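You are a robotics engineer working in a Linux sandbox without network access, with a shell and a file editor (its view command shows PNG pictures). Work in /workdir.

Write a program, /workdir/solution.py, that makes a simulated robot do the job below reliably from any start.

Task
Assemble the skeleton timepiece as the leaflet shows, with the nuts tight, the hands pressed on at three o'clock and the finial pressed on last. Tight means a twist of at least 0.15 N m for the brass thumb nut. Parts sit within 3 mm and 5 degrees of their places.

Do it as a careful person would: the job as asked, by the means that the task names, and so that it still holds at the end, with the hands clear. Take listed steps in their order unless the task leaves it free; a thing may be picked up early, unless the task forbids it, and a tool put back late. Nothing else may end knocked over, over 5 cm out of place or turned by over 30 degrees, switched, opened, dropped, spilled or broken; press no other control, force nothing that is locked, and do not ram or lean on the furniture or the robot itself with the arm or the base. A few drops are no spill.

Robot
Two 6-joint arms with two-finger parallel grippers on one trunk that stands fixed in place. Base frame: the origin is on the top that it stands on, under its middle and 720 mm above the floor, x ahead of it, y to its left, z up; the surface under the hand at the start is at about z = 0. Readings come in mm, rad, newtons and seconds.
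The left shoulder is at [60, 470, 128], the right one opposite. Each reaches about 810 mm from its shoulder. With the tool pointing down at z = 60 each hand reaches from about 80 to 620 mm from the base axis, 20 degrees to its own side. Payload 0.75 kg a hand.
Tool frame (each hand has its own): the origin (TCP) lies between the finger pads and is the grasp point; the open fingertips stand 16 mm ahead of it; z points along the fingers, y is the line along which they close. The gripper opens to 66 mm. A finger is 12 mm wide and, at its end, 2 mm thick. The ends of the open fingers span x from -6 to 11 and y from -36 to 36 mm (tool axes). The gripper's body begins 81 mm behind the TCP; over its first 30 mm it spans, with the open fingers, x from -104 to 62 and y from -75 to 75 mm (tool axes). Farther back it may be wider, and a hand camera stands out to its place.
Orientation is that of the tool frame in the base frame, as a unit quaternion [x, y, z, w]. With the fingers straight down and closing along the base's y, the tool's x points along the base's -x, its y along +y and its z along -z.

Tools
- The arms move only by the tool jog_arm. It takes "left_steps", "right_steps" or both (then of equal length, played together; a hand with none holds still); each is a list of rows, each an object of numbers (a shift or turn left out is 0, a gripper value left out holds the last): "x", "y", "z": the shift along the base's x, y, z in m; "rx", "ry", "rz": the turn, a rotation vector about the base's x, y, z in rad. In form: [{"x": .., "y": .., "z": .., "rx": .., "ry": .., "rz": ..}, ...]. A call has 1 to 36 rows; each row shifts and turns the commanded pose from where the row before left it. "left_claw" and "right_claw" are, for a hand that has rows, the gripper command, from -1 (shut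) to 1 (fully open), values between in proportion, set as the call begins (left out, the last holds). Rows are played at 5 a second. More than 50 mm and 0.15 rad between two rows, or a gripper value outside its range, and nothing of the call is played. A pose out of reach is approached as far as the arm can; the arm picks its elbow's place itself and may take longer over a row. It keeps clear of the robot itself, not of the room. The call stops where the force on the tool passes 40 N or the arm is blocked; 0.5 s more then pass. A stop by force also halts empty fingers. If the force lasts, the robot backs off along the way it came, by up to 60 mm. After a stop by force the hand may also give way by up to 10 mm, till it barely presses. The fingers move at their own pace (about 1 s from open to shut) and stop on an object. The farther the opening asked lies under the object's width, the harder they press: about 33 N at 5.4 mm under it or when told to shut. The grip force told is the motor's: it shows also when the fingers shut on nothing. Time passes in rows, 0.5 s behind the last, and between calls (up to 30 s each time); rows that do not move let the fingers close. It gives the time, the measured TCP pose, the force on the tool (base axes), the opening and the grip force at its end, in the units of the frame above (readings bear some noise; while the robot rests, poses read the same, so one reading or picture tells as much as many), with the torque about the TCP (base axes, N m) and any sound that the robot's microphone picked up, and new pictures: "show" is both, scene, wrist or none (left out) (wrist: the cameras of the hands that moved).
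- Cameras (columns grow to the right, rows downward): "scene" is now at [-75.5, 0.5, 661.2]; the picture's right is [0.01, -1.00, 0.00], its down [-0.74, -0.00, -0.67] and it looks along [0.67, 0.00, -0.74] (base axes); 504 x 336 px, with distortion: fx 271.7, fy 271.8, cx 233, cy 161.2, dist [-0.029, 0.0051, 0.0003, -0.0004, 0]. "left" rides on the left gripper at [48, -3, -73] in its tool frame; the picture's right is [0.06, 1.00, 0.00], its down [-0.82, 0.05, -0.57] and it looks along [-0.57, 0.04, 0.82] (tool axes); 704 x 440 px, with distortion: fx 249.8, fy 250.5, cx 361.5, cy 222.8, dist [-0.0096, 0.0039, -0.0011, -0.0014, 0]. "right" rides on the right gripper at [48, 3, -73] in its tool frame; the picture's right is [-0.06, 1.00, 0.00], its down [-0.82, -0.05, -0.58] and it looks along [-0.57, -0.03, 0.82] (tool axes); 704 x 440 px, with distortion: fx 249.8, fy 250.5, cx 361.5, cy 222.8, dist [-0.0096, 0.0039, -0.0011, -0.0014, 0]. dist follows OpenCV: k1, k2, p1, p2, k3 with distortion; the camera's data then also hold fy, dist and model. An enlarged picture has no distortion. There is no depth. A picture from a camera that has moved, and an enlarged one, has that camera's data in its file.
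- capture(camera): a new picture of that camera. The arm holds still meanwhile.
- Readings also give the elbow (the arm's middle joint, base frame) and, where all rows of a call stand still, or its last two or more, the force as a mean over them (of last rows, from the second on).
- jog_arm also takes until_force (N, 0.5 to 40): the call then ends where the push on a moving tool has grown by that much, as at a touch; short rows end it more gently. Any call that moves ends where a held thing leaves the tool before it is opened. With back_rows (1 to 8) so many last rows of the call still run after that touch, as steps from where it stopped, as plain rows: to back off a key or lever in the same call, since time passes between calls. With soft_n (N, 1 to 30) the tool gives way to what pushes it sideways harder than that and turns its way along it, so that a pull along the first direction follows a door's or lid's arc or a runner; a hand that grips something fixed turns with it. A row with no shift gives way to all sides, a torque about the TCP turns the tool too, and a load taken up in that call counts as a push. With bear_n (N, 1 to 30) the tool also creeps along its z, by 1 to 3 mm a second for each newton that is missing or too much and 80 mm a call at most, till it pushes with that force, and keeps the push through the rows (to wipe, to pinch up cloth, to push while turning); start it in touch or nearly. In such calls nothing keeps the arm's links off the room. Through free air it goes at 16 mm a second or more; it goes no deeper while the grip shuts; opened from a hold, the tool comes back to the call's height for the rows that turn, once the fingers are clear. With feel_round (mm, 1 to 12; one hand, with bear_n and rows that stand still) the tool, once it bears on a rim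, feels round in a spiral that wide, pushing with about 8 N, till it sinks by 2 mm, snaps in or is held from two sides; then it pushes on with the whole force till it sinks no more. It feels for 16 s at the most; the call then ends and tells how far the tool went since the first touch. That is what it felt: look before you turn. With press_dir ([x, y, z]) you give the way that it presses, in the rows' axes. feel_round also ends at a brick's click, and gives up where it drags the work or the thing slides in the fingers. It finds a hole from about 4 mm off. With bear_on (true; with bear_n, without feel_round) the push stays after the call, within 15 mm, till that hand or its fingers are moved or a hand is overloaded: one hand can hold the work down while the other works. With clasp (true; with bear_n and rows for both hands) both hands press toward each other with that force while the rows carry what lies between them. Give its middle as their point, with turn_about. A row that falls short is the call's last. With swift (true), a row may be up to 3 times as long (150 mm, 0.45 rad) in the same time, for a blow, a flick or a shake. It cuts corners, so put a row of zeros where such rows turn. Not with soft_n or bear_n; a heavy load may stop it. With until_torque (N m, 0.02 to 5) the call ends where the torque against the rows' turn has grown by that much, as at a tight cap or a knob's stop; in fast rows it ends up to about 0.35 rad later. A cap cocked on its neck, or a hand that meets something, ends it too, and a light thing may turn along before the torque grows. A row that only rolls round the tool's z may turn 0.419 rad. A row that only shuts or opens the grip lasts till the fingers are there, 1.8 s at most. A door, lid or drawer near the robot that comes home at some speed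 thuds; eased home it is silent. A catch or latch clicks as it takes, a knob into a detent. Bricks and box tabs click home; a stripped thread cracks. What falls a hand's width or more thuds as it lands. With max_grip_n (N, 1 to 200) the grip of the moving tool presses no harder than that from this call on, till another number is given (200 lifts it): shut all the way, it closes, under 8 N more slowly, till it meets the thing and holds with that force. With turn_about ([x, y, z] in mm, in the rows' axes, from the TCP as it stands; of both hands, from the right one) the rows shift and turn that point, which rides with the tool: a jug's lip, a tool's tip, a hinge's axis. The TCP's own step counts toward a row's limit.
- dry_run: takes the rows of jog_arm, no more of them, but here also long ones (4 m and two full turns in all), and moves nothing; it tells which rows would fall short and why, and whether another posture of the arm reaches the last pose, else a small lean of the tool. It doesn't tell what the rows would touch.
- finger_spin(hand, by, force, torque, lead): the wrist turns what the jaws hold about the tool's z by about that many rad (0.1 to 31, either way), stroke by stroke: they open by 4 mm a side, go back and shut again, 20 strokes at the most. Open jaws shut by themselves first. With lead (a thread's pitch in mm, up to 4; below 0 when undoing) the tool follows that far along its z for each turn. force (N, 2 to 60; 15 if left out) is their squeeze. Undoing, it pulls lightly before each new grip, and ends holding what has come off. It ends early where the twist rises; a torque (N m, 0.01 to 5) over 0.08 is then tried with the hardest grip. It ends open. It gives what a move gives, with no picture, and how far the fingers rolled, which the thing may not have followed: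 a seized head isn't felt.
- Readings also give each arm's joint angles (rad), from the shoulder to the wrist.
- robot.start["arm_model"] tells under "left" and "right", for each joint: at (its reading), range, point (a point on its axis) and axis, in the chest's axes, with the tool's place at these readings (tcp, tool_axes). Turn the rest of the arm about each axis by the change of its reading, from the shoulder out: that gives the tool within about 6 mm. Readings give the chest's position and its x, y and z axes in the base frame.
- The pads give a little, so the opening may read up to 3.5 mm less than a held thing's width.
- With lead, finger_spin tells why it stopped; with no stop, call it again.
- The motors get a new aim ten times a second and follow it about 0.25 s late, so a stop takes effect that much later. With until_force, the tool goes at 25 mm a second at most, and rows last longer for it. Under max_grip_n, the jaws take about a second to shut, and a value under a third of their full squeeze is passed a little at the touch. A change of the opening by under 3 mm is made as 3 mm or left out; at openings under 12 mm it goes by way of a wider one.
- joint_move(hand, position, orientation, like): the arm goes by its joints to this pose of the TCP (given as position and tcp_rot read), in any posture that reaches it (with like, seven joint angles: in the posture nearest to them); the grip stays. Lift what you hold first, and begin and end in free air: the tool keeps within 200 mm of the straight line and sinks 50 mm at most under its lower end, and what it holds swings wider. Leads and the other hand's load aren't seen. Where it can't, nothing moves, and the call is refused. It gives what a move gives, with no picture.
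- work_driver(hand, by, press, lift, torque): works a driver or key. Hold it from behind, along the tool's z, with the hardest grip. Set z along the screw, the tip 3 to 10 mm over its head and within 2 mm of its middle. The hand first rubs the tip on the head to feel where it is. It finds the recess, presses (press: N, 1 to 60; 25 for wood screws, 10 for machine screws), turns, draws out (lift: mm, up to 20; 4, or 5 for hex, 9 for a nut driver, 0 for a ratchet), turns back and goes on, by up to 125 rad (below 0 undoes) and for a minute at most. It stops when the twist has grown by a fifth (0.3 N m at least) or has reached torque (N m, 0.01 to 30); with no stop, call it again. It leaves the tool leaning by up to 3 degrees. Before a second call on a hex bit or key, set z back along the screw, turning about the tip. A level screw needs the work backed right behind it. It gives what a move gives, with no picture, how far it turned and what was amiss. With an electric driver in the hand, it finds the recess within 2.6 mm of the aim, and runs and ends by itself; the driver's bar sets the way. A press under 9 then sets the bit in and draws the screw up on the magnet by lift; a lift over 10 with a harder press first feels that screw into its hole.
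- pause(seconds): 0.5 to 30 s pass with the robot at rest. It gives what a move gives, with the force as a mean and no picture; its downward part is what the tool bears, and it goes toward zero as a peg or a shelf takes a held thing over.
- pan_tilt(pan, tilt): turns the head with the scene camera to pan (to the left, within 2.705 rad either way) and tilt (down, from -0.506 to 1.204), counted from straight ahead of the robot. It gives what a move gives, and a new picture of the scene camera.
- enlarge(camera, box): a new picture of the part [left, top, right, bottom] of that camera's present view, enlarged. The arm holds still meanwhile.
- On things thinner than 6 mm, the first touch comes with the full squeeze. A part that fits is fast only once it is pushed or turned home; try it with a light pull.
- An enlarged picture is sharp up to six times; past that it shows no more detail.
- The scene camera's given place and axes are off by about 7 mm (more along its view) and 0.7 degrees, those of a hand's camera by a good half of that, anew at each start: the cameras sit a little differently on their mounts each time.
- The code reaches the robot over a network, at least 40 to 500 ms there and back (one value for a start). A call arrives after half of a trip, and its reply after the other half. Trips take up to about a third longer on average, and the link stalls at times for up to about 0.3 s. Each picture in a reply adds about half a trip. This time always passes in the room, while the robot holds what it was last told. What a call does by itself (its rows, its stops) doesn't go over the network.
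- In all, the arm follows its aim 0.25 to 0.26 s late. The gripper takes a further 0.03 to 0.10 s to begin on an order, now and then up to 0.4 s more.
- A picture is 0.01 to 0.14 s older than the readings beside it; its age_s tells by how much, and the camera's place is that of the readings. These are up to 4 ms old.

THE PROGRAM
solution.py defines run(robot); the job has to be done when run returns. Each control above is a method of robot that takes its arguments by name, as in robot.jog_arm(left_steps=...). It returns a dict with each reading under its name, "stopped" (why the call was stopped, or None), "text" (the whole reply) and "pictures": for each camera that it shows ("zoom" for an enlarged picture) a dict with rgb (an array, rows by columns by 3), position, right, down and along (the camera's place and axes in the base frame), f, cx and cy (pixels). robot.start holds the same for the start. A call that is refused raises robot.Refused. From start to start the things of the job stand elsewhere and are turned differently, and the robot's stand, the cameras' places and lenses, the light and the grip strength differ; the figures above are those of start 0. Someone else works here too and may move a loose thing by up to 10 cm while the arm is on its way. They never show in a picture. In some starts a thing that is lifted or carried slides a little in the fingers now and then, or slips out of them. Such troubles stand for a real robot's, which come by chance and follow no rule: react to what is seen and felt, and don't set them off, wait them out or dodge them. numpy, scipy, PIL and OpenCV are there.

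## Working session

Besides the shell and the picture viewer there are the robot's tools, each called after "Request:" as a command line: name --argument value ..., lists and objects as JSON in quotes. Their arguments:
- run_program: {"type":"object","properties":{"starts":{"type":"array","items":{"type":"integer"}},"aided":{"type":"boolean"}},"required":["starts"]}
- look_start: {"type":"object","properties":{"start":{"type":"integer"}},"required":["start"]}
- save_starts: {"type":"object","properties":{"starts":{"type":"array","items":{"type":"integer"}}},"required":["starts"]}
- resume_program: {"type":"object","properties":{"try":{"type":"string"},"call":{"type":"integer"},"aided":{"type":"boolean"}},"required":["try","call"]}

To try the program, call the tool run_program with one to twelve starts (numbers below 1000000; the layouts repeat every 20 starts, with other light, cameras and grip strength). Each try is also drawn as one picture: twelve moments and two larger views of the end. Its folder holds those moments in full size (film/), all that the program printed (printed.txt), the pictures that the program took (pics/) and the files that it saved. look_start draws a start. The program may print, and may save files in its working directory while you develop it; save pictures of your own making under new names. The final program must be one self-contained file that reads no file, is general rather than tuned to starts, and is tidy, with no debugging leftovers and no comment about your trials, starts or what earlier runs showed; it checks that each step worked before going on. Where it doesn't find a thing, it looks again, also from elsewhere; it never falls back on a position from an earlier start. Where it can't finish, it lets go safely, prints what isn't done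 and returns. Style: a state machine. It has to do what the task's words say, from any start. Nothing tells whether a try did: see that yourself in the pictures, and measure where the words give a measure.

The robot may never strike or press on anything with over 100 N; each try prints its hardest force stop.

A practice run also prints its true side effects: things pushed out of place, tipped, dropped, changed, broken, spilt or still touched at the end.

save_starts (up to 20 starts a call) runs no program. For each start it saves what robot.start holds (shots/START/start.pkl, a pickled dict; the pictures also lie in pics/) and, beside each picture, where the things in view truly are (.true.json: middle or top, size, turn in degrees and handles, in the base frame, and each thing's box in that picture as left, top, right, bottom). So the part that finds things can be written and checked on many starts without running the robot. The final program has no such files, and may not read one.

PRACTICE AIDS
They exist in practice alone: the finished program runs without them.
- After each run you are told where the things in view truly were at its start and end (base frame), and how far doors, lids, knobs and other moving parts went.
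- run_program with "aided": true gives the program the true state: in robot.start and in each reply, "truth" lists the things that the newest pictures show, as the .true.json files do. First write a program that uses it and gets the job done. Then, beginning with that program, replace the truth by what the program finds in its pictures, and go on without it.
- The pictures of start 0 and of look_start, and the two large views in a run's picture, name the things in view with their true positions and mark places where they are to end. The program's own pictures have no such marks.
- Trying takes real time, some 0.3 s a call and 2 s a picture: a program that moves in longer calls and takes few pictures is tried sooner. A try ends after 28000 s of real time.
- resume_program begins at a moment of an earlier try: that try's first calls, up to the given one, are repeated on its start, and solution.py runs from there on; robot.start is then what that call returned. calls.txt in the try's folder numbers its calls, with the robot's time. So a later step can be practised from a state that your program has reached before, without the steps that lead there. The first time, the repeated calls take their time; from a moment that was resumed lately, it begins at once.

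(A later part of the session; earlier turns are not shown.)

```bash
cd /workdir && cat src/a_geometry.py src/b_shapes.py src/c_picture.py
```

```text
"""Assembles the skeleton timepiece with two arms and their hand cameras.

Lengths are in mm and angles in rad; a pose is a 4 x 4 matrix in the base frame.
The program is a state machine (class Job, at the end of the file).
"""
from functools import cached_property, lru_cache

import cv2
import numpy as np
from scipy.spatial.transform import Rotation

rad = np.radians
EX, EY, EZ = np.eye(3)


# ---------------------------------------------------------------- geometry

def unit(v):
    v = np.asarray(v, float)
    return v / np.maximum(np.linalg.norm(v, axis=-1, keepdims=True), 1e-12)


def cross(a, b):
    a, b = np.asarray(a, float), np.asarray(b, float)
    return a[..., [1, 2, 0]] * b[..., [2, 0, 1]] - a[..., [2, 0, 1]] * b[..., [1, 2, 0]]


def rot(v):
    return cv2.Rodrigues(np.asarray(v, float))[0]


def rotvec(R):
    return Rotation.from_matrix(R[:3, :3]).as_rotvec()


def pose(p=(0, 0, 0), R=None):
    T = np.eye(4)
    T[:3, 3] = p
    if R is not None:
        T[:3, :3] = R
    return T


def turn(v):
    return pose(R=rot(v))


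def inv(T):
    return pose(-T[:3, :3].T @ T[:3, 3], T[:3, :3].T)


def apply(T, X):
    return np.asarray(X, float) @ T[:3, :3].T + T[:3, 3]


def square_up(M):
    u, _, v = np.linalg.svd(np.asarray(M, float))
    return u @ v


def wrap(a):
    return (a + np.pi) % (2 * np.pi) - np.pi


def angle(a, b):
    return float(np.arccos(np.clip(unit(a) @ unit(b), -1, 1)))


def heading(v):
    return float(np.arctan2(v[1], v[0]))


def swing(a, b):
    """The shortest rotation that takes direction a to direction b."""
    axis = cross(a, b)
    if np.linalg.norm(axis) < 1e-9:
        axis = cross(a, EX if abs(unit(a)[0]) < 0.9 else EY)
    return rot(unit(axis) * angle(a, b))


def moved(T, twist, pivot):
    """T turned about a pivot by twist[:3], then shifted by twist[3:]."""
    R = rot(twist[:3])
    return pose(R @ (T[:3, 3] - pivot) + pivot + twist[3:], R @ T[:3, :3])


def ring(r, z, n, phase=0.0):
    a = (np.arange(n) + phase) * 2 * np.pi / n
    return np.c_[r * np.cos(a), r * np.sin(a), np.full(n, float(z))]


# ------------------------------------------------------------------ shapes
# A shape is a list of solids. Each solid tells where its edges lie as seen from
# an eye (points and tangents), which points it hides, and how far points are from it.

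BRASS, STEEL, DARK, GROUND = range(4)


def outside(aside, z, z0, z1):
    """Signed distance from a prism, given the distance from its outline."""
    beyond = np.maximum(z0 - z, z - z1)
    return np.hypot(np.maximum(aside, 0), np.maximum(beyond, 0)) + np.minimum(np.maximum(aside, beyond), 0)


class Round:
    """A cylinder or cone on the z axis through `at`, with or without a bore."""

    def __init__(self, colour, z0, z1, r0, r1=None, bore=0.0, edges="tbwi", at=(0, 0)):
        self.colour, self.z0, self.z1, self.bore, self.use = colour, z0, z1, bore, edges
        self.r0, self.r1 = r0, r0 if r1 is None else r1
        self.at = np.array([at[0], at[1], 0.0])

    def edges(self, eye):
        """The edges named in `use`: top rim, bottom rim, wall outline, inner rims."""
        eye = eye - self.at
        circles = [(self.r1, self.z1)] * ("t" in self.use) + [(self.r0, self.z0)] * ("b" in self.use)
        if self.bore and "i" in self.use:
            circles += [(self.bore, self.z1 if eye[2] > self.z0 else self.z0)]
        found = []
        for r, z in circles:
            X = ring(r, z, int(np.clip(3 * r + 16, 16, 64)), 0.3)
            found.append((X + self.at, unit(cross(EZ, X))))
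        slope = (self.r1 - self.r0) / (self.z1 - self.z0)
        cosine = (self.r0 + slope * (eye[2] - self.z0)) / max(np.hypot(eye[0], eye[1]), 1e-6)
        if "w" in self.use and abs(cosine) < 0.98:
            n = int(np.clip((self.z1 - self.z0) / 1.5, 2, 14))
            s = (np.arange(n)[:, None] + 0.5) / n
            for side in (-1, 1):
                a = heading(eye) + side * np.arccos(cosine)
                out = np.array([np.cos(a), np.sin(a), 0])
                A, B = out * self.r0 + EZ * self.z0, out * self.r1 + EZ * self.z1
                found.append((A + s * (B - A) + self.at, np.tile(side * unit(B - A), (n, 1))))
        return found

    def hides(self, X, eye, margin):
        X, d = X - self.at, eye - X
        dz = np.where(np.abs(d[:, 2]) < 1e-6, 1e-6, d[:, 2])
        ta, tb = (self.z0 - margin - X[:, 2]) / dz, (self.z1 + margin - X[:, 2]) / dz
        lo, hi = np.maximum(np.minimum(ta, tb), 0), np.minimum(np.maximum(ta, tb), 1)
        slope = (self.r1 - self.r0) / (self.z1 - self.z0)
        r, dr = self.r0 + margin + slope * (X[:, 2] - self.z0), slope * dz
        a = d[:, 0] ** 2 + d[:, 1] ** 2 - dr ** 2
        b = X[:, 0] * d[:, 0] + X[:, 1] * d[:, 1] - r * dr
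        t = np.stack([lo, hi, np.clip(-b / np.where(a > 1e-9, a, 1e-9), lo, hi)])
        rho = np.hypot(X[:, 0] + t * d[:, 0], X[:, 1] + t * d[:, 1])
        return (lo < hi) & (rho < r + t * dr).any(0) & (rho[:2].max(0) > self.bore - margin)

    def distance(self, X):
        z = X[..., 2]
        r = np.interp(z, [self.z0, self.z1], [self.r0, self.r1])
        return outside(np.hypot(X[..., 0] - self.at[0], X[..., 1] - self.at[1]) - r, z, self.z0, self.z1)

    def corners(self):
        return np.vstack([ring(self.r0, self.z0, 20), ring(self.r1, self.z1, 20)]) + self.at


class Slab:
    """A convex outline (counter-clockwise), drawn out from z0 to z1."""
    bore = 0.0

    def __init__(self, colour, z0, z1, outline, step=1.5):
        self.colour, self.z0, self.z1, self.step = colour, z0, z1, step
        self.outline = np.c_[np.array(outline, float), np.zeros(len(outline))]
        self.sides = np.roll(self.outline, -1, axis=0) - self.outline
        self.normals = unit(cross(self.sides, EZ))

    def edges(self, eye):
        found = []
        for A, side in zip(self.outline, self.sides):
            n = max(1, int(np.linalg.norm(side) / self.step))
            X = A + side * (np.arange(n)[:, None] + 0.5) / n
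            found += [(X + EZ * z, np.tile(unit(side), (n, 1))) for z in (self.z0, self.z1)]
        return found

    def hides(self, X, eye, margin):
        N = np.vstack([self.normals, EZ, -EZ])
        limit = np.r_[(self.normals * self.outline).sum(1), self.z1, -self.z0] + margin
        rate, room = (eye - X) @ N.T, limit - X @ N.T
        t = room / np.where(np.abs(rate) < 1e-9, 1e-9, rate)
        lo, hi = np.where(rate < -1e-9, t, 0).max(1), np.where(rate >= -1e-9, t, 1).min(1)
        return np.maximum(lo, 0) < np.minimum(hi, 1)

    def distance(self, X):
        aside = (X @ self.normals.T - (self.normals * self.outline).sum(1)).max(-1)
        return outside(aside, X[..., 2], self.z0, self.z1)

    def corners(self):
        return np.vstack([self.outline + EZ * self.z0, self.outline + EZ * self.z1])


class Lines:
    """Straight edges, each given by its two ends and a count of points. They hide nothing."""
    colour = DARK

    def __init__(self, lines):
        self.found = [(np.linspace(A, B, n), np.tile(unit(np.subtract(B, A)), (n, 1))) for A, B, n in lines]

    def edges(self, eye):
        return self.found

    def hides(self, X, eye, margin):
        return np.zeros(len(X), bool)


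def rectangle(half_x, half_y):
    return [(half_x, -half_y), (half_x, half_y), (-half_x, half_y), (-half_x, -half_y)]


def hidden(solids, T, X, eye, margin):
    """Which of the points X (base frame) the solids at pose T hide from the eye."""
    back = inv(T)
    X, eye = apply(back, X), apply(back, eye)
    mask = np.zeros(len(X), bool)
    for solid in solids:
        mask |= solid.hides(X, eye, margin)
    return mask


def visible_edges(solids, T, eye):
    """Edge points and tangents of a shape, in its own frame, that the eye can see, and which are firm.

    The edges of a solid with no colour, such as a ring of teeth, show only in places.
    """
    local = apply(inv(T), eye)
    found = [(X, tangents, np.full(len(X), solid.colour is not None)) for solid in solids for X, tangents in solid.edges(local)]
    X, tangents, firm = (np.concatenate(column) for column in zip(*found))
    seen = ~hidden(solids, np.eye(4), X, local, -0.06)
    return X[seen], tangents[seen], firm[seen]


# ---------------------------------------------------------------- pictures

class Picture:
    """A picture with its lens and the best known pose of its camera."""

    def __init__(self, data, camera):
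        self.rgb = np.asarray(data["rgb"])
        self.camera = camera
        self.f = np.array([data["f"], data.get("fy", data["f"])], float)
        self.centre = np.array([data["cx"], data["cy"]], float)
        self.dist = data.get("dist")
        self.size = np.array(self.rgb.shape[1::-1])
        self.blocked = np.zeros(self.rgb.shape[:2], np.uint8)
        self.slopes = {}

    @cached_property
    def tone(self):
        return cv2.GaussianBlur(np.sqrt(self.rgb.astype(np.float32) + 12) * 20, (0, 0), 0.9)

    @property
    def eye(self):
        return self.camera[:3, 3]

    def project(self, X):
        X = (np.asarray(X, float) - self.eye) @ self.camera[:3, :3]
        depth = np.maximum(X[..., 2], 1.0)
        x, y = X[..., 0] / depth, X[..., 1] / depth
        if self.dist is not None:
            k1, k2, p1, p2 = self.dist[:4]
            r = np.minimum(x * x + y * y, 4.0)
            k = 1 + k1 * r + k2 * r * r
            x, y = x * k + 2 * p1 * x * y + p2 * (r + 2 * x * x), y * k + p1 * (r + 2 * y * y) + 2 * p2 * x * y
        return np.stack([x, y], -1) * self.f + self.centre

    def rays(self, uv):
        xy = (np.atleast_2d(uv).astype(float) - self.centre) / self.f
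        if self.dist is not None:
            xy = cv2.undistortPoints(xy[:, None], np.eye(3), np.array(self.dist, float))[:, 0]
        return unit(np.c_[xy, np.ones(len(xy))] @ self.camera[:3, :3].T)

    def on_level(self, uv, z):
        rays = self.rays(uv)
        return self.eye + rays * ((z - self.eye[2]) / np.minimum(rays[:, 2], -0.05))[:, None]

    def scale(self, point):
        """Pixels per mm at a point."""
        return self.f[0] / max((point - self.eye) @ self.camera[:3, 2], 10.0)

    def shows(self, uv, border=3):
        inside = ((uv > border) & (uv < self.size - 1 - border)).all(-1)
        index = np.clip(np.round(uv), 0, self.size - 1).astype(int)
        return inside & (self.blocked[index[..., 1], index[..., 0]] == 0)

    def covers(self, corners, point, margin):
        """Whether a point is seen within so many mm of a convex body."""
        hull = cv2.convexHull(self.project(corners).astype(np.float32))
        return cv2.pointPolygonTest(hull, tuple(self.project(point)), True) > -margin * self.scale(point)

    def block(self, corners):
        """Leaves out the part of the picture that a convex body covers."""
        hull = cv2.convexHull(np.clip(self.project(corners), -2e4, 2e4).astype(np.int32))
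        cv2.fillConvexPoly(self.blocked, hull, 1)

    def sample(self, image, uv):
        uv = uv.astype(np.float32)
        return cv2.remap(image, uv[..., 0], uv[..., 1], cv2.INTER_LINEAR, borderMode=cv2.BORDER_REPLICATE)

    def slope(self, step):
        """Edge directions (as doubled angles, saturating with contrast) at 1 / step of the size."""
        if step not in self.slopes:
            small = cv2.GaussianBlur(self.tone, (0, 0), 0.6 * step)[::step, ::step]
            gx, gy = (cv2.Sobel(small, cv2.CV_32F, i, 1 - i, scale=0.125) for i in (1, 0))
            c, s = (gx * gx - gy * gy).sum(2), 2 * (gx * gy).sum(2)
            power = np.hypot(c, s) + 1e-6
            gain = (self.blocked[::step, ::step] == 0) / (np.sqrt(power) * (np.sqrt(power) + 5))
            self.slopes[step] = np.dstack([c * gain, s * gain]).astype(np.float32)
        return self.slopes[step]

    def nearest_edges(self, uv, normals, reach):
        """For each point, the offset along its normal to the likeliest edge, and that edge's strength."""
        k = np.arange(-reach - 1.5, reach + 1.51, 0.5)
        line = uv[:, None] + k[None, :, None] * normals[:, None]
        side = 1.2 * normals[:, None, ::-1] * [-1, 1]
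        before, middle, after = (self.sample(self.tone, line + o * side) for o in (-1, 0, 1))
        profile = (before + middle + after) / 3
        g = np.linalg.norm(profile[:, 2:] - profile[:, :-2], axis=2)
        askew = np.linalg.norm(after - before, axis=2)[:, 2:-2] / 2.4
        k, inner = k[2:-2], g[:, 1:-1]
        peak = (inner >= g[:, :-2]) & (inner >= g[:, 2:]) & (askew < 0.8 * inner)
        merit = np.where(peak, inner / (inner + 12) * np.exp(-0.5 * (k / (0.7 * reach)) ** 2), 0)
        i, j = np.arange(len(uv)), merit.argmax(1)
        a, b, c = g[i, j], g[i, j + 1], g[i, j + 2]
        offset = k[j] + np.clip(0.25 * (a - c) / np.minimum(a - 2 * b + c, -1e-6), -0.3, 0.3)
        return offset, np.where(merit[i, j] > 0, b, 0)


class Outline:
    """The edges that a shape at pose T should show in one picture."""

    def __init__(self, picture, solids, T, screens=()):
        X, tangents, firm = visible_edges(solids, T, picture.eye)
        X, tangents = apply(T, X), tangents @ T[:3, :3].T
        uv = picture.project(X)
        seen = picture.shows(uv)
        for other, where in screens:
            seen[seen] = ~hidden(other, where, X[seen], picture.eye, 0.8)
        self.X, self.uv, self.firm = X[seen], uv[seen], firm[seen]
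        along = unit(picture.project(self.X + 0.05 * tangents[seen]) - self.uv)
        self.normals = along[:, ::-1] * [-1, 1]
        self.picture = picture

    def best_shift(self, reach, step):
        """The shift in pixels, within reach, that lays the outline on edges, and how well it does."""
        if len(self.uv) < 8:
            return np.zeros(2), -1.0
        field = self.picture.slope(step)
        n = int(np.ceil(reach / step))
        field = cv2.copyMakeBorder(field, n + 1, n + 1, n + 1, n + 1, cv2.BORDER_CONSTANT)
        doubled = np.c_[self.normals[:, 0] ** 2 - self.normals[:, 1] ** 2, 2 * self.normals.prod(1)].astype(np.float32)
        total = np.zeros((2 * n + 1, 2 * n + 1), np.float32)
        for (u, v), d in zip(np.round(self.uv / step).astype(int) + 1, doubled):
            total += field[v:v + 2 * n + 1, u:u + 2 * n + 1] @ d
        v, u = np.unravel_index(total.argmax(), total.shape)
        return (np.array([u, v]) - n) * float(step), float(total[v, u]) / (len(self.uv) + 10)

    def measure(self, reach, pivot):
        """Offsets to the picture's edges (pixels), their weights, and their rates under a twist."""
        picture = self.picture
        if len(self.uv) == 0:
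            return np.zeros(0), np.zeros(0), np.zeros((0, 6))
        offset, strength = picture.nearest_edges(self.uv, self.normals, reach)
        weight = np.where(strength > 2.5, strength / (strength + 6), 0)
        rate = np.stack([((picture.project(self.X + 0.01 * e) - self.uv) * self.normals).sum(1) * 100
                         for e in (EX, EY, EZ)], 1)
        return offset, weight, np.c_[cross(self.X - pivot, rate), rate]


class Fit:
    """A shape's pose as fitted to edges, the share of its outline that met one, and its information matrix."""

    def __init__(self, T, support, information, pivot, count):
        self.T, self.support, self.information, self.pivot, self.count = T, support, information, pivot, count


def stiffness(turns, shifts, axes=np.eye(3)):
    """The information matrix of a prior with these deviations about and along the given axes."""
    frame = np.kron(np.eye(2), axes)
    return frame @ np.diag(1 / np.r_[np.ones(3) * turns, np.ones(3) * shifts] ** 2) @ frame.T


def fit_edges(pictures, solids, T, centre, prior, reaches, screens=(), expected=None):
    """Refines the pose T of a shape so that its edges lie on those in the pictures.

    `centre` is the point of the shape that it turns about, `prior` holds it near the
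    pose `expected`, and `reaches` lists how far edges are sought in each round (pixels).
    """
    expected = T if expected is None else expected
    for reach in reaches:
        pivot = apply(T, centre)
        outlines = [Outline(picture, solids, T, screens) for picture in pictures]
        offset, weight, J = (np.concatenate(m) for m in zip(*[outline.measure(reach, pivot) for outline in outlines]))
        error = np.r_[rotvec(T[:3, :3] @ expected[:3, :3].T), pivot - apply(expected, centre)]
        twist = np.zeros(6)
        for spread in (max(reach / 2, 0.8), max(reach / 4, 0.6), max(reach / 6, 0.5)):
            w = weight / (1 + ((J @ twist - offset) / spread) ** 2) ** 2 / (1 + spread ** 2)
            information = J.T @ (J * w[:, None])
            twist = np.linalg.solve(information + prior, J.T @ (w * offset) - prior @ error)
        T = moved(T, twist, pivot)
    met = (weight > 0) * np.exp(-0.5 * (J @ twist - offset) ** 2)
    due = np.where(np.concatenate([outline.firm for outline in outlines]), 1, 0.35)
    return Fit(T, float(met @ due / (due @ due + 5)), information, apply(T, centre), len(offset))


def seek_edges(picture, solids, guesses, centre, prior, reach, screens=(), keep=3, expected=None):
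    """Slides each guessed pose across the view by up to `reach` mm, and refines the best few."""
    scale = picture.scale(apply(guesses[0], centre))
    step = int(np.clip(round(0.35 * scale), 1, 4))
    ranked = []
    for T in guesses:
        shift, merit = Outline(picture, solids, T, screens).best_shift(reach * scale, step)
        point = apply(T, centre)
        ray = picture.rays(picture.project(point) + shift)[0]
        ranked.append((merit, pose(picture.eye + ray * np.linalg.norm(point - picture.eye) - point) @ T))
    ranked.sort(key=lambda item: -item[0])
    reaches = (2 + 1.5 * step, 2 + step, 3, 2, 2)
    fits = [fit_edges([picture], solids, T, centre, prior, reaches, screens, expected) for _, T in ranked[:keep]]
    return max(fits, key=lambda fit: fit.support)
```

```bash
cd /workdir && cat src/d_parts.py
```

```text
# ------------------------------------------------------------------- parts
# A part's frame has its origin in the middle of its foot and z up its bore.

class Kind:
    """A kind of part: its shape, and the bands (radius, from z, to z) where fingers may hold it.

    It is `keyed` if it matters which way it points; `plainness` tells how readily its edges are met in pictures.
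    """

    def __init__(self, name, solids, bands=(), keyed=False, reversible=False, plainness=1.0):
        self.name, self.solids, self.bands, self.plainness = name, solids, bands, plainness
        self.keyed, self.reversible = keyed, reversible
        self.corners = np.vstack([solid.corners() for solid in solids])
        self.height = self.corners[:, 2].max()
        self.centre = EZ * (self.height + self.corners[:, 2].min()) / 2
        self.radius = np.linalg.norm(self.corners - self.centre, axis=1).max()
        self.lumps = [solid.corners() for solid in solids] if self.radius > 100 else [self.corners]
        self.painted = [(solid, solid.corners()) for solid in solids if solid.colour is not None]

    def distance(self, X):
        return np.minimum.reduce([solid.distance(X) for solid in self.solids])


class Thing:
    """A part, or the plate, with its best known pose."""

    def __init__(self, kind, T):
        self.kind, self.T, self.mounted = kind, T, False

    @property
    def middle(self):
        return apply(self.T, self.kind.centre)


def arbor(z):
    """The steel tube of a wheel, split where its disc sits."""
    return [Round(STEEL, 0, z, 5.75, bore=2.5, edges="bwi"), Round(STEEL, z, 44, 5.75, bore=2.5, edges="twi")]


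def wheel(name, colour, top, tips, roots, inner, plainness=1.0):
    disc = [Round(None, top - 2, top, tips, bore=inner, edges="tb"),
            Round(None, top - 2, top, roots, bore=inner, edges="t"),
            Round(colour, top - 2, top, (tips + roots) / 2 - 0.3, bore=inner, edges="i"),
            Round(STEEL, top - 9, top - 3, 7.5, edges="")]
    return Kind(name, arbor(top - 2) + disc, [(5.75, top, 44)], plainness=plainness)


def pointer(name, half_width, shoulder, length):
    blade = [(5.5, -half_width), (shoulder, -half_width), (length, 0), (shoulder, half_width), (5.5, half_width)]
    return Kind(name, [Slab(DARK, 0, 1.5, blade, 1), Round(DARK, 0, 10, 6.2, bore=2.5)], [(6.2, 0, 10)], keyed=True, plainness=0.9)


def anchor_arms():
    pieces = [(5, -2.2), (16.4, 10.9), (15.4, 14.9), (3.3, -0.1)], [(16.4, 10.9), (19.6, 18.4), (15.4, 19.4), (15.4, 14.9)]
    pieces += tuple([(-x, y) for x, y in piece[::-1]] for piece in pieces)
    return [Slab(DARK, 27.9, 31.7, piece) for piece in pieces]


def disc_mark(z, r, at=(0, 0)):
    return Round(DARK, z - 0.1, z + 0.01, r, edges="t", at=at)


BARREL = Kind("mainspring barrel", [Round(BRASS, 0, 12, 25, bore=2.5, edges="bwi"), Round(BRASS, 12, 14, 28.8, edges=""),
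                                    Round(None, 12, 14, 29.8, edges="tb"), Round(None, 12, 14.01, 27.8, edges="t"),
                                    arbor(14)[1]], [(5.75, 14, 44)], plainness=1.1)
CENTRE = wheel("center wheel", BRASS, 19, 26.8, 24.8, 22)
THIRD = wheel("third wheel", BRASS, 23, 22.8, 20.8, 18)
FOURTH = wheel("fourth wheel", BRASS, 27, 19.8, 17.8, 15)
ESCAPE = wheel("escape wheel", STEEL, 31, 14.2, 12.2, 10, 0.87)
ANCHOR = Kind("pallet anchor", arbor(28) + anchor_arms(), [(5.75, 32, 44)], keyed=True)
STEM = Kind("bell stem", [Round(DARK, 0, 50, 8, bore=3.5)], [(8, 0, 50)], reversible=True)
PILLAR = Kind("brass pillar", [Round(BRASS, 0, 4, 9, bore=3.5), Round(BRASS, 4, 41, 7, edges="w"),
                               Round(BRASS, 41, 45, 9, bore=3.5)], [(7, 5, 40)], reversible=True, plainness=0.9)
BELL = Kind("steel bell", [Round(None, 0, 8, 26, edges="bw"), Round(STEEL, 8, 14, 24, 22, edges=""),
                           Round(STEEL, 14, 19.9, 22, 10, edges=""), disc_mark(20, 3.7)], [(26, 0, 8)], plainness=1.15)
BRIDGE = Kind("bridge bar", [Slab(BRASS, 0, 8, rectangle(10, 124), 4), disc_mark(8, 3.5, (0, 112)),
                             disc_mark(8, 3.5, (0, -112)), disc_mark(8, 2.5, (0, 32))], [(10, 0, 8)], keyed=True)
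NUT = Kind("brass thumb nut", [Round(BRASS, 0, 4, 7, bore=3.35, edges="bwi"), Round(None, 3.9, 4, 7, edges="t"),
                               Round(BRASS, 4, 13, 11, bore=3.35, edges=""), Round(BRASS, 12.9, 13, 11, bore=3.35, edges="i"),
                               Round(None, 4, 13, 11.5, bore=3.35, edges="tbw"),
                               Round(None, 4, 13, 11, bore=3.35, edges="t")], [(11.5, 4, 13)], plainness=1.2)
DIAL = Kind("clock face", [Round(None, 0, 4, 6, edges=""), Round(BRASS, 4, 13, 28),
                           Round(STEEL, 13, 13.4, 27.05, edges="t"), disc_mark(13.4, 2.96)], [(28, 4, 13)], keyed=True)
HOUR = pointer("hour hand", 2.5, 11.9, 16.9)
MINUTE = pointer("minute hand", 1.5, 18.2, 26.2)
FINIAL = Kind("finial", [Round(BRASS, 0, 8, 6.5, bore=2.5, edges="bwi"), Round(None, 7.9, 8, 6.5, edges="t"),
                         Round(BRASS, 8, 10.9, 6.5, 5.7, edges="tw"), Round(BRASS, 10.9, 13, 5.7, 2, edges="")], [(6.5, 0, 8)], plainness=0.82)

# The plate's frame has its origin in the middle of the brass sheet, on top. Its pins stand in a row along y.
ROW = -22
BELL_STUD = (38, -50)
STUDS = [(ROW, 118), (ROW, -106), BELL_STUD]
TALL_PIN = (ROW, 38)
STUD_TOP, PIN_TOP, TALL_PIN_TOP = 62.7, 40, 90
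MAT, TABLE, PLATE_LEVEL = 10, 0, 36


def pin(at, top):
    return [Round(STEEL, 0, top - 2, 2, edges="bw", at=at), Round(STEEL, top - 2, top, 2, 0.9, edges="tw", at=at)]


def stud(at):
    return [Round(STEEL, 0, 52, 3, edges="bw", at=at), Round(STEEL, 52, STUD_TOP - 0.6, 3, edges="w", at=at),
            Round(STEEL, STUD_TOP - 0.6, STUD_TOP, 3, 2.4, edges="t", at=at)]


PLATE_BODY = [Slab(BRASS, -22, -5, rectangle(72.2, 134.4), 8), Slab(BRASS, -1.4, 0, rectangle(65.05, 127.55), 4)]
PLATE_POSTS = sum([pin((ROW, y), PIN_TOP) for y in (75, 4, -26, -53, -80)] + [stud(at) for at in STUDS],
                  pin(TALL_PIN, TALL_PIN_TOP))
PLATE = Kind("plate", PLATE_BODY + PLATE_POSTS, keyed=True)
KINDS = [BARREL, CENTRE, THIRD, FOURTH, ESCAPE, ANCHOR, STEM, PILLAR, BELL, NUT, DIAL, HOUR, MINUTE, FINIAL]


class Step:
    """One step of the leaflet: which part goes on which post, how high it sits, and which way it points."""

    def __init__(self, kind, post, top, height, yaw=0, fixing=None, mouth=0, bore=(0, 0)):
        self.kind, self.fixing = kind, fixing
        self.tip = np.array([*post, top], float)
        self.mouth = np.array([*bore, mouth], float)
        self.seat = pose([*post, height], rot(EZ * rad(yaw))) @ pose([-bore[0], -bore[1], 0])
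        self.travel = top - height - mouth


LEAFLET = [
    Step(BARREL, (ROW, 75), PIN_TOP, 0),
    Step(CENTRE, TALL_PIN, TALL_PIN_TOP, 0),
    Step(THIRD, (ROW, 4), PIN_TOP, 0),
    Step(FOURTH, (ROW, -26), PIN_TOP, 0),
    Step(ESCAPE, (ROW, -53), PIN_TOP, 0),
    Step(ANCHOR, (ROW, -80), PIN_TOP, 0),
    Step(STEM, BELL_STUD, STUD_TOP, 0),
    *[Step(PILLAR, post, STUD_TOP, 0) for post in STUDS[:2]],
    Step(BELL, BELL_STUD, STUD_TOP, 33, mouth=17),
    Step(BRIDGE, TALL_PIN, TALL_PIN_TOP, 45, bore=(0, 32)),
    *[Step(NUT, post, STUD_TOP, 53, fixing="screw") for post in STUDS],
    Step(DIAL, TALL_PIN, TALL_PIN_TOP, 53),
    Step(HOUR, TALL_PIN, TALL_PIN_TOP, 66.4, yaw=-90, fixing="press"),
    Step(MINUTE, TALL_PIN, TALL_PIN_TOP, 76.4, fixing="press"),
    Step(FINIAL, TALL_PIN, TALL_PIN_TOP, 86.4, fixing="press"),
]
```

```bash
cd /workdir && cat src/e_search.py src/g_plate.py
```

```text
# ----------------------------------------------------------- finding things

def ramp(x, zero, one):
    return np.clip((x - zero) / (one - zero), 0, 1)


def grown(mask, radius):
    return cv2.distanceTransform((mask == 0).astype(np.uint8), cv2.DIST_L2, 5) <= radius


def bulky(mask, density):
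    """The parts of a mask that are far larger than any part of the timepiece."""
    return grown(~grown(~mask, 38 * density), 40 * density) & mask


def mat_colour(picture):
    """The colour of the blue mat in a picture, or None if too little of it shows."""
    rgb = picture.rgb[::4, ::4].reshape(-1, 3).astype(float)
    blue = (rgb[:, 2] > 1.2 * rgb[:, 0]) & (rgb[:, 2] > 0.97 * rgb[:, 1]) & (rgb[:, 1] > 55)
    return np.median(rgb[blue], axis=0) if blue.mean() > 0.04 else None


class Plan:
    """A picture laid out on a level round a point, each cell rated as brass, steel, dark or ground."""

    def __init__(self, picture, mat, centre, half, density):
        self.picture, self.level, self.density = picture, centre[2], density
        self.origin = centre[:2] - half
        x, y = np.meshgrid(*[np.arange(low, high, 1 / density) for low, high in zip(self.origin, centre[:2] + half)])
        self.points = np.dstack([x, y, np.full(x.shape, self.level)]).astype(np.float32)
        uv = picture.project(self.points)
        self.seen = picture.shows(uv, 0)
        blur = max(0.5 * picture.f[0] / (picture.eye[2] - self.level) / density, 0.5)
        rgb = picture.sample(cv2.GaussianBlur(picture.rgb.astype(np.float32), (0, 0), blur), uv)
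        r, g, b = np.moveaxis(np.log((rgb + 6) / np.float32(mat + 6)), 2, 0)
        red, yellow = ramp(r - g, 0.06, 0.18), ramp(r - b, 0.78, 1.05)
        dark = ramp(r, -0.8, -1.15) * (1 - red * yellow)
        share = np.dstack([red * yellow, red * (1 - yellow) * (1 - dark), dark, (1 - red) * (1 - dark)])
        self.ground = share[..., GROUND] * self.seen
        self.blue = (self.ground > 0.7) & (b - g > -0.25)
        self.worth = (share - 0.4 * share[..., GROUND:] - np.float32([0.3, 0.1, 0.3, 0.35])) * self.seen[..., None]

    def cells(self, X):
        eye = self.picture.eye
        X = eye + (X - eye) * ((self.level - eye[2]) / np.minimum(X[:, 2:] - eye[2], -20))
        return (X[:, :2] - self.origin) * self.density

    def stamp(self, kind, T):
        """A painting of a part at pose T with ground round it, and the cell where its corner lies."""
        eye, border = apply(inv(T), self.picture.eye), int(np.ceil((1.5 + 0.08 * kind.radius) * self.density))
        cells = self.cells(apply(T, kind.corners))
        corner = np.floor(cells.min(0)).astype(int) - border
        image = np.zeros(tuple((np.ceil(cells.max(0)).astype(int) - corner + border + 1)[::-1]) + (4,), np.float32)

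        def outline(X):
            return cv2.convexHull(np.round((self.cells(apply(T, X)) - corner) * 8).astype(np.int32))

        for solid, corners in sorted(kind.painted, key=lambda item: -abs(eye[2] - (item[0].z0 + item[0].z1) / 2)):
            outlines = [outline(corners)]
            if solid.bore:
                outlines.append(outline(ring(solid.bore, solid.z1 if eye[2] > solid.z0 else solid.z0, 16)))
            cv2.fillPoly(image, outlines, tuple(np.eye(4)[solid.colour]), shift=3)
            if 0 < solid.bore < 5:
                cv2.fillConvexPoly(image, outlines[1], (0, 0.3, 0.7, 0), shift=3)
        body = image.sum(2)
        image[..., GROUND] = cv2.dilate(body, np.ones((2 * border + 1,) * 2, np.uint8)) - body
        return image, corner

    def match(self, kind, T, reach):
        """Slides a part's painting by up to `reach` mm; gives the area that it explains (mm2) and its pose."""
        stamp, corner = self.stamp(kind, T)
        n = int(np.ceil(reach * self.density))
        shift = np.float32([[1, 0, n - corner[0]], [0, 1, n - corner[1]]])
        window = cv2.warpAffine(self.worth, shift, (stamp.shape[1] + 2 * n, stamp.shape[0] + 2 * n), flags=cv2.INTER_NEAREST)
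        _, best, _, place = cv2.minMaxLoc(cv2.matchTemplate(window, stamp, cv2.TM_CCORR))
        height = self.picture.eye[2]
        nearness = (height - apply(T, kind.centre)[2]) / (height - self.level)
        return best / self.density ** 2, pose(np.r_[(np.array(place) - n) / self.density * nearness, 0]) @ T

    def most(self, kind, T):
        """The area that a part's painting at pose T could explain at best."""
        return (self.stamp(kind, T)[0] @ [0.7, 0.9, 0.7, 0.25]).sum() / self.density ** 2

    def level_at(self, point):
        """The height of what lies round a point: the mat, the table, or something between."""
        near = (np.linalg.norm(self.points[..., :2] - point[:2], axis=2) < 32) & (self.ground > 0.7)
        return MAT * (self.blue[near].sum() + 1) / (near.sum() + 1)

    def covered(self, things, margin=4):
        """The cells that these things cover in this view."""
        mask = np.zeros(self.seen.shape, np.uint8)
        for thing in things:
            for corners in thing.kind.lumps:
                cv2.fillConvexPoly(mask, cv2.convexHull(np.round(self.cells(apply(thing.T, corners))).astype(np.int32)), 1)
        return grown(mask, margin * self.density)

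    def strange(self):
        """How surely each cell shows something other than ground."""
        return (ramp(self.ground, 0.7, 0.3) * self.seen).astype(np.float32)

    def small(self):
        """The same, without bulky things and long straight ones."""
        strange, length = self.strange(), int(85 * self.density) | 1
        closed = cv2.morphologyEx(strange, cv2.MORPH_CLOSE, np.ones((3, 3), np.uint8))
        straight = [cv2.morphologyEx(closed, cv2.MORPH_OPEN, np.ones(shape, np.uint8)) for shape in ((1, length), (length, 1))]
        bulk = bulky((closed > 0.5) | ~self.seen, self.density)
        return np.maximum(strange - cv2.dilate(np.maximum(*straight), np.ones((3, 3), np.uint8)), 0) * ~bulk

    def within(self, reach):
        return np.linalg.norm(self.points - self.picture.eye, axis=2) < reach

    def spots(self, things, reach):
        """Points near the middle of the view where something small and unknown stands out, and how much."""
        small = self.small() * ~self.covered(things)
        fine, broad = (cv2.GaussianBlur(small, (0, 0), width * self.density) for width in (4, 12))
        merit = (fine + 0.5 * broad) * self.within(reach) * (fine > 0.3)
        while merit.max() > 0:
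            best = np.unravel_index(merit.argmax(), merit.shape)
            yield self.points[best].astype(float), float(fine[best])
            cv2.circle(merit, (int(best[1]), int(best[0])), int(24 * self.density), 0, -1)


def postures(kind, tilts):
    """Rotations of a part, spread over these tilts."""
    spins = np.arange(0, 2 * np.pi, np.pi / 12 if len(tilts) == 1 else np.pi / 4) if kind.keyed and kind is not DIAL else [0]
    for tilt in tilts:
        if tilt <= np.pi / 2 + 0.01 or not kind.reversible:
            for way in np.linspace(0, 2 * np.pi, max(1, round(16 * np.sin(tilt))), endpoint=False):
                for spin in spins:
                    yield rot(tilt * np.array([np.cos(way), np.sin(way), 0])) @ rot(EZ * spin)


def resting(kind, R, eye, point, level):
    """The pose of a part, turned by R, that touches a level and has its middle on the ray from the eye to a point."""
    height = level - ((kind.corners - kind.centre) @ R[2]).min()
    middle = eye + (point - eye) * (height - eye[2]) / (point[2] - eye[2])
    return pose(middle - R @ kind.centre, R)


def best_matches(plan, kind, point, tilts, reach, count):
    """The poses in which a part, lying about a point, best explains the colours there, each after its merit."""
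    level = plan.level_at(point)

    def attempt(R, near, reach):
        return plan.match(kind, resting(kind, R, plan.picture.eye, near, level), reach)

    matches = []
    for area, T in sorted((attempt(R, point, reach) for R in postures(kind, tilts)), key=lambda match: -match[0]):
        if len(matches) < count and all(angle(T[:3, 2], other[:3, 2]) > 0.6 for _, other in matches):
            matches.append((area, T))
    for step in (0.2, 0.1, 0.05) * (len(tilts) > 1):
        for i, (_, T) in enumerate(matches):
            turns = np.vstack([np.zeros(3), T[:3, :3].T[:2 + kind.keyed], -T[:3, :3].T[:2 + kind.keyed]]) * step
            matches[i] = max((attempt(rot(v) @ T[:3, :3], apply(T, kind.centre), 3) for v in turns), key=lambda match: match[0])
    return matches


def refine(picture, kind, T, screens=(), reach=2.5, tilt=0.08, depth=5):
    """Fits a part's edges, starting from a pose that may be some mm and degrees off."""
    middle, (x, y, z) = apply(T, kind.centre), T[:3, :3].T
    away = unit(middle - picture.eye)
    axes = [tilt * x, tilt * y] * (tilt > 0.03) + [0.09 * z] * (kind.keyed and kind is not DIAL)
    turns = [np.zeros(3)] + axes + [-v for v in axes]
    guesses = [moved(T, np.r_[v, d * away], middle) for v in turns for d in (-depth, 0, depth)]
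    prior = stiffness([tilt + 0.005, tilt + 0.005, 0.1], 4, T[:3, :3])
    return seek_edges(picture, kind.solids, guesses, kind.centre, prior, reach, screens)


def on_ground(picture, kind, T):
    """A flat part's pose, slid along the line of sight toward the level that it must stand on."""
    ray = apply(T, kind.centre) - picture.eye
    lowest = apply(T, kind.corners)[:, 2].min()
    gap = min((MAT - lowest, TABLE - lowest), key=abs)
    doubt = 0.12 * np.linalg.norm(ray) / np.hypot(*kind.corners[:, :2].T).max()
    flat = abs(T[2, 2]) > 0.999 or abs(T[2, 2]) < 0.05
    return pose(ray / ray[2] * gap * doubt ** 2 / (doubt ** 2 + 1.5 ** 2)) @ T if flat and abs(gap) < 6 else T


def turn_dial(picture, T):
    """The dial's pose turned so that its x points at the red numeral, or None if that doesn't show."""
    X = np.stack([ring(r, DIAL.height, 240) for r in np.arange(13, 26.1, 0.5)])
    uv = picture.project(apply(T, X))
    rgb = picture.sample(picture.rgb.astype(np.float32), uv) + 10
    red = np.log(rgb[..., 0] / rgb[..., 1])
    ink = ramp(red - np.median(red), 0.2, 0.45) * picture.shows(uv) * (rgb[..., 0] > 0.45 * np.median(rgb[..., 0]))
    toward = np.tensordot(ink, unit(X[..., :2]), 2)
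    return T @ turn(EZ * heading(toward)) if np.linalg.norm(toward) > max(12, 0.7 * ink.sum()) else None


class Guess:
    """A part that may lie in a picture, with how well its edges and its colours agree."""

    def __init__(self, plan, kind, T, screens, tilt):
        fit = refine(plan.picture, kind, T, screens, tilt=tilt)
        if tilt and 0.4 < fit.support < 0.8:
            fit = max(fit, refine(plan.picture, kind, fit.T, screens, tilt=0.25), key=lambda fit: fit.support)
        self.kind, self.T = kind, fit.T
        area = plan.match(kind, fit.T, 1)[0]
        lowest = apply(fit.T, kind.corners)[:, 2].min()
        plausible = area > 0.33 * plan.most(kind, fit.T) and TABLE - 9 < lowest < MAT + 12
        self.trust = fit.support / kind.plainness * plausible * (1 if tilt == 0 and fit.T[2, 2] > 0 else 0.85)
        self.merit = self.trust ** 6 * area


class Sighting:
    """A close picture of a point where a part may lie."""

    def __init__(self, picture, mat, point):
        self.picture, self.mat, self.point = picture, mat, point

    def identify(self, kinds, others, tipped):
        """The best guess at which of these kinds of part it is, standing flat or (if `tipped`) lying anyhow."""
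        plan = Plan(self.picture, self.mat, self.point, 75, 1.25)
        others = [thing for thing in others if np.linalg.norm(thing.middle - self.point) < 70 + thing.kind.radius]
        plan.worth[plan.covered(others, 0)] *= 0.2
        screens = [(thing.kind.solids, thing.T) for thing in others]
        matches = []
        for kind in kinds:
            reach = min(30, 10 + kind.radius)
            ways = [([0], 1, 0)] + [([np.pi], 1, 0)] * (kind is NUT or tipped and kind is not BELL and not kind.reversible)
            if kind is BELL:
                ways.append((rad([0, 20]), 1, 0.08))
            elif tipped:
                ways += [([0], 1, 0.25), (rad(np.arange(20, 161, 20)), 3, 0.08)]
            for tilts, count, leeway in ways:
                for area, T in best_matches(plan, kind, self.point, tilts, reach, count):
                    likeness = area / plan.most(kind, T)
                    if likeness > 0.28:
                        matches.append((likeness * np.sqrt(area), kind, T, leeway))
        matches.sort(key=lambda match: -match[0])
        guesses = [Guess(plan, kind, T, screens, leeway) for _, kind, T, leeway in matches[:12 if tipped else 7]]
        best = max(guesses, key=lambda guess: guess.merit, default=None)
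        return best and max((guess for guess in guesses if guess.kind is best.kind), key=lambda guess: guess.trust)


def seek_bridge(picture, mat, near, reach, others):
    """Looks for the bridge in a wide picture; gives its fit or None."""
    plan, T = Plan(picture, mat, near[:3, 3], reach + 140, 0.4), near
    plan.worth[plan.covered(others)] = 0
    for reach, turns in (reach, np.arange(-1.56, 1.57, 0.06)), (8, np.arange(-0.04, 0.05, 0.01)):
        area, T = max((plan.match(BRIDGE, T @ turn(EZ * a), reach) for a in turns), key=lambda match: match[0])
    if area < 2000:
        return None
    return max((fit_edges([picture], BRIDGE.solids, T @ turn(EZ * a), BRIDGE.centre, stiffness(0.02, 8), (5, 4, 3, 2, 2))
                for a in (0, np.pi)), key=lambda fit: fit.support)


# ------------------------------------------------- the plate and calibration

PLATE_MARKS = PLATE_BODY[1:] + PLATE_POSTS


def seek_plate(picture, mat, near, reach):
    """Looks for the plate in a wide picture, within reach of a pose; gives its fit or None."""
    plan, T = Plan(picture, mat, near[:3, 3], reach + 190, 0.35), near
    for reach, step in (reach, 0.12), (20, 0.03):
        area, T = max((plan.match(PLATE, T @ turn(EZ * k * step), reach) for k in range(-4, 5)), key=lambda m: m[0])
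    if area < 9000:
        return None
    scale = picture.scale(T[:3, 3])
    reaches = np.round(np.array([12, 12, 9, 6, 4, 3]) * scale) + 1
    fit = fit_edges([picture], PLATE_BODY[:1], T, np.zeros(3), stiffness(0.05, 15), reaches)
    guesses = [fit.T @ pose(shift) for shift in np.vstack([np.zeros(3), 5 * np.eye(3), -5 * np.eye(3)])]
    fit = max((fit_edges([picture], PLATE.solids, T, np.zeros(3), stiffness(0.05, 10), (6, 5, 4, 3, 3, 2)) for T in guesses),
              key=lambda fit: fit.support)
    return fit if fit.support > 0.6 else None


def track_plate(picture, T, screens=(), reach=6, turns=0.02):
    """Fits the plate in an enlarged picture, starting from a pose that may be some mm off."""
    near = apply(inv(T), picture.on_level(picture.size / 2, PLATE_LEVEL + 30)[0])
    centre = np.clip(near, PLATE.corners.min(0), PLATE.corners.max(0))
    away = unit(apply(T, centre) - picture.eye)
    guesses = [pose(away * depth * reach) @ T for depth in (-0.8, -0.4, 0, 0.4, 0.8)]
    return seek_edges(picture, PLATE_MARKS, guesses, centre, stiffness(turns, 8), reach, screens)


class Calibration:
    """Learns the arms' errors and the plate's place from views of the plate (a Kalman filter)."""

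    def __init__(self, arms):
        self.arms = arms
        self.x = np.zeros(3 + 12 * len(arms))
        self.P = np.diag(np.r_[500, 500, 1, np.tile([0.03, 0.02, 0.02, 0.05, 0.03, 0.05] + [0.007] * 3 + [1.2] * 3, len(arms))] ** 2)

    @staticmethod
    def plate_at(x):
        return pose([x[0], x[1], PLATE_LEVEL], rot(EZ * x[2]))

    def forget_plate(self):
        self.P[:3], self.P[:, :3] = 0, 0
        self.P[:3, :3] = np.diag([500.0, 500, 1]) ** 2

    def share(self, arm):
        first = 3 + 12 * self.arms.index(arm)
        return slice(first, first + 12)

    def learn(self, arm, fit):
        """Takes in a fit of the plate in the arm's latest picture; gives the plate's pose."""
        seen, pivot, own = inv(arm.camera()) @ fit.T, apply(inv(fit.T), fit.pivot), self.share(arm)

        def misfit(x):
            T, plate = arm.camera(x[own]) @ seen, self.plate_at(x)
            return np.r_[rotvec(T[:3, :3] @ plate[:3, :3].T), apply(T, pivot) - apply(plate, pivot)]

        x = self.x
        for _ in range(4):
            r = misfit(x)
            H = np.stack([(misfit(x + 1e-5 * e) - r) / 1e-5 for e in np.eye(len(x))], 1)
            jitter = H[:, own][:, :6] * [0.002, 0.002, 0.002, 0.004, 0.003, 0.008]
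            noise = 2 * np.linalg.inv(fit.information + stiffness(1, 300)) + jitter @ jitter.T
            gain = self.P @ H.T @ np.linalg.inv(H @ self.P @ H.T + noise)
            x = self.x - gain @ (r + H @ (self.x - x))
        self.x, self.P = x, self.P - gain @ H @ self.P
        for each in self.arms:
            each.errors = x[self.share(each)]
        return self.plate_at(x)
```

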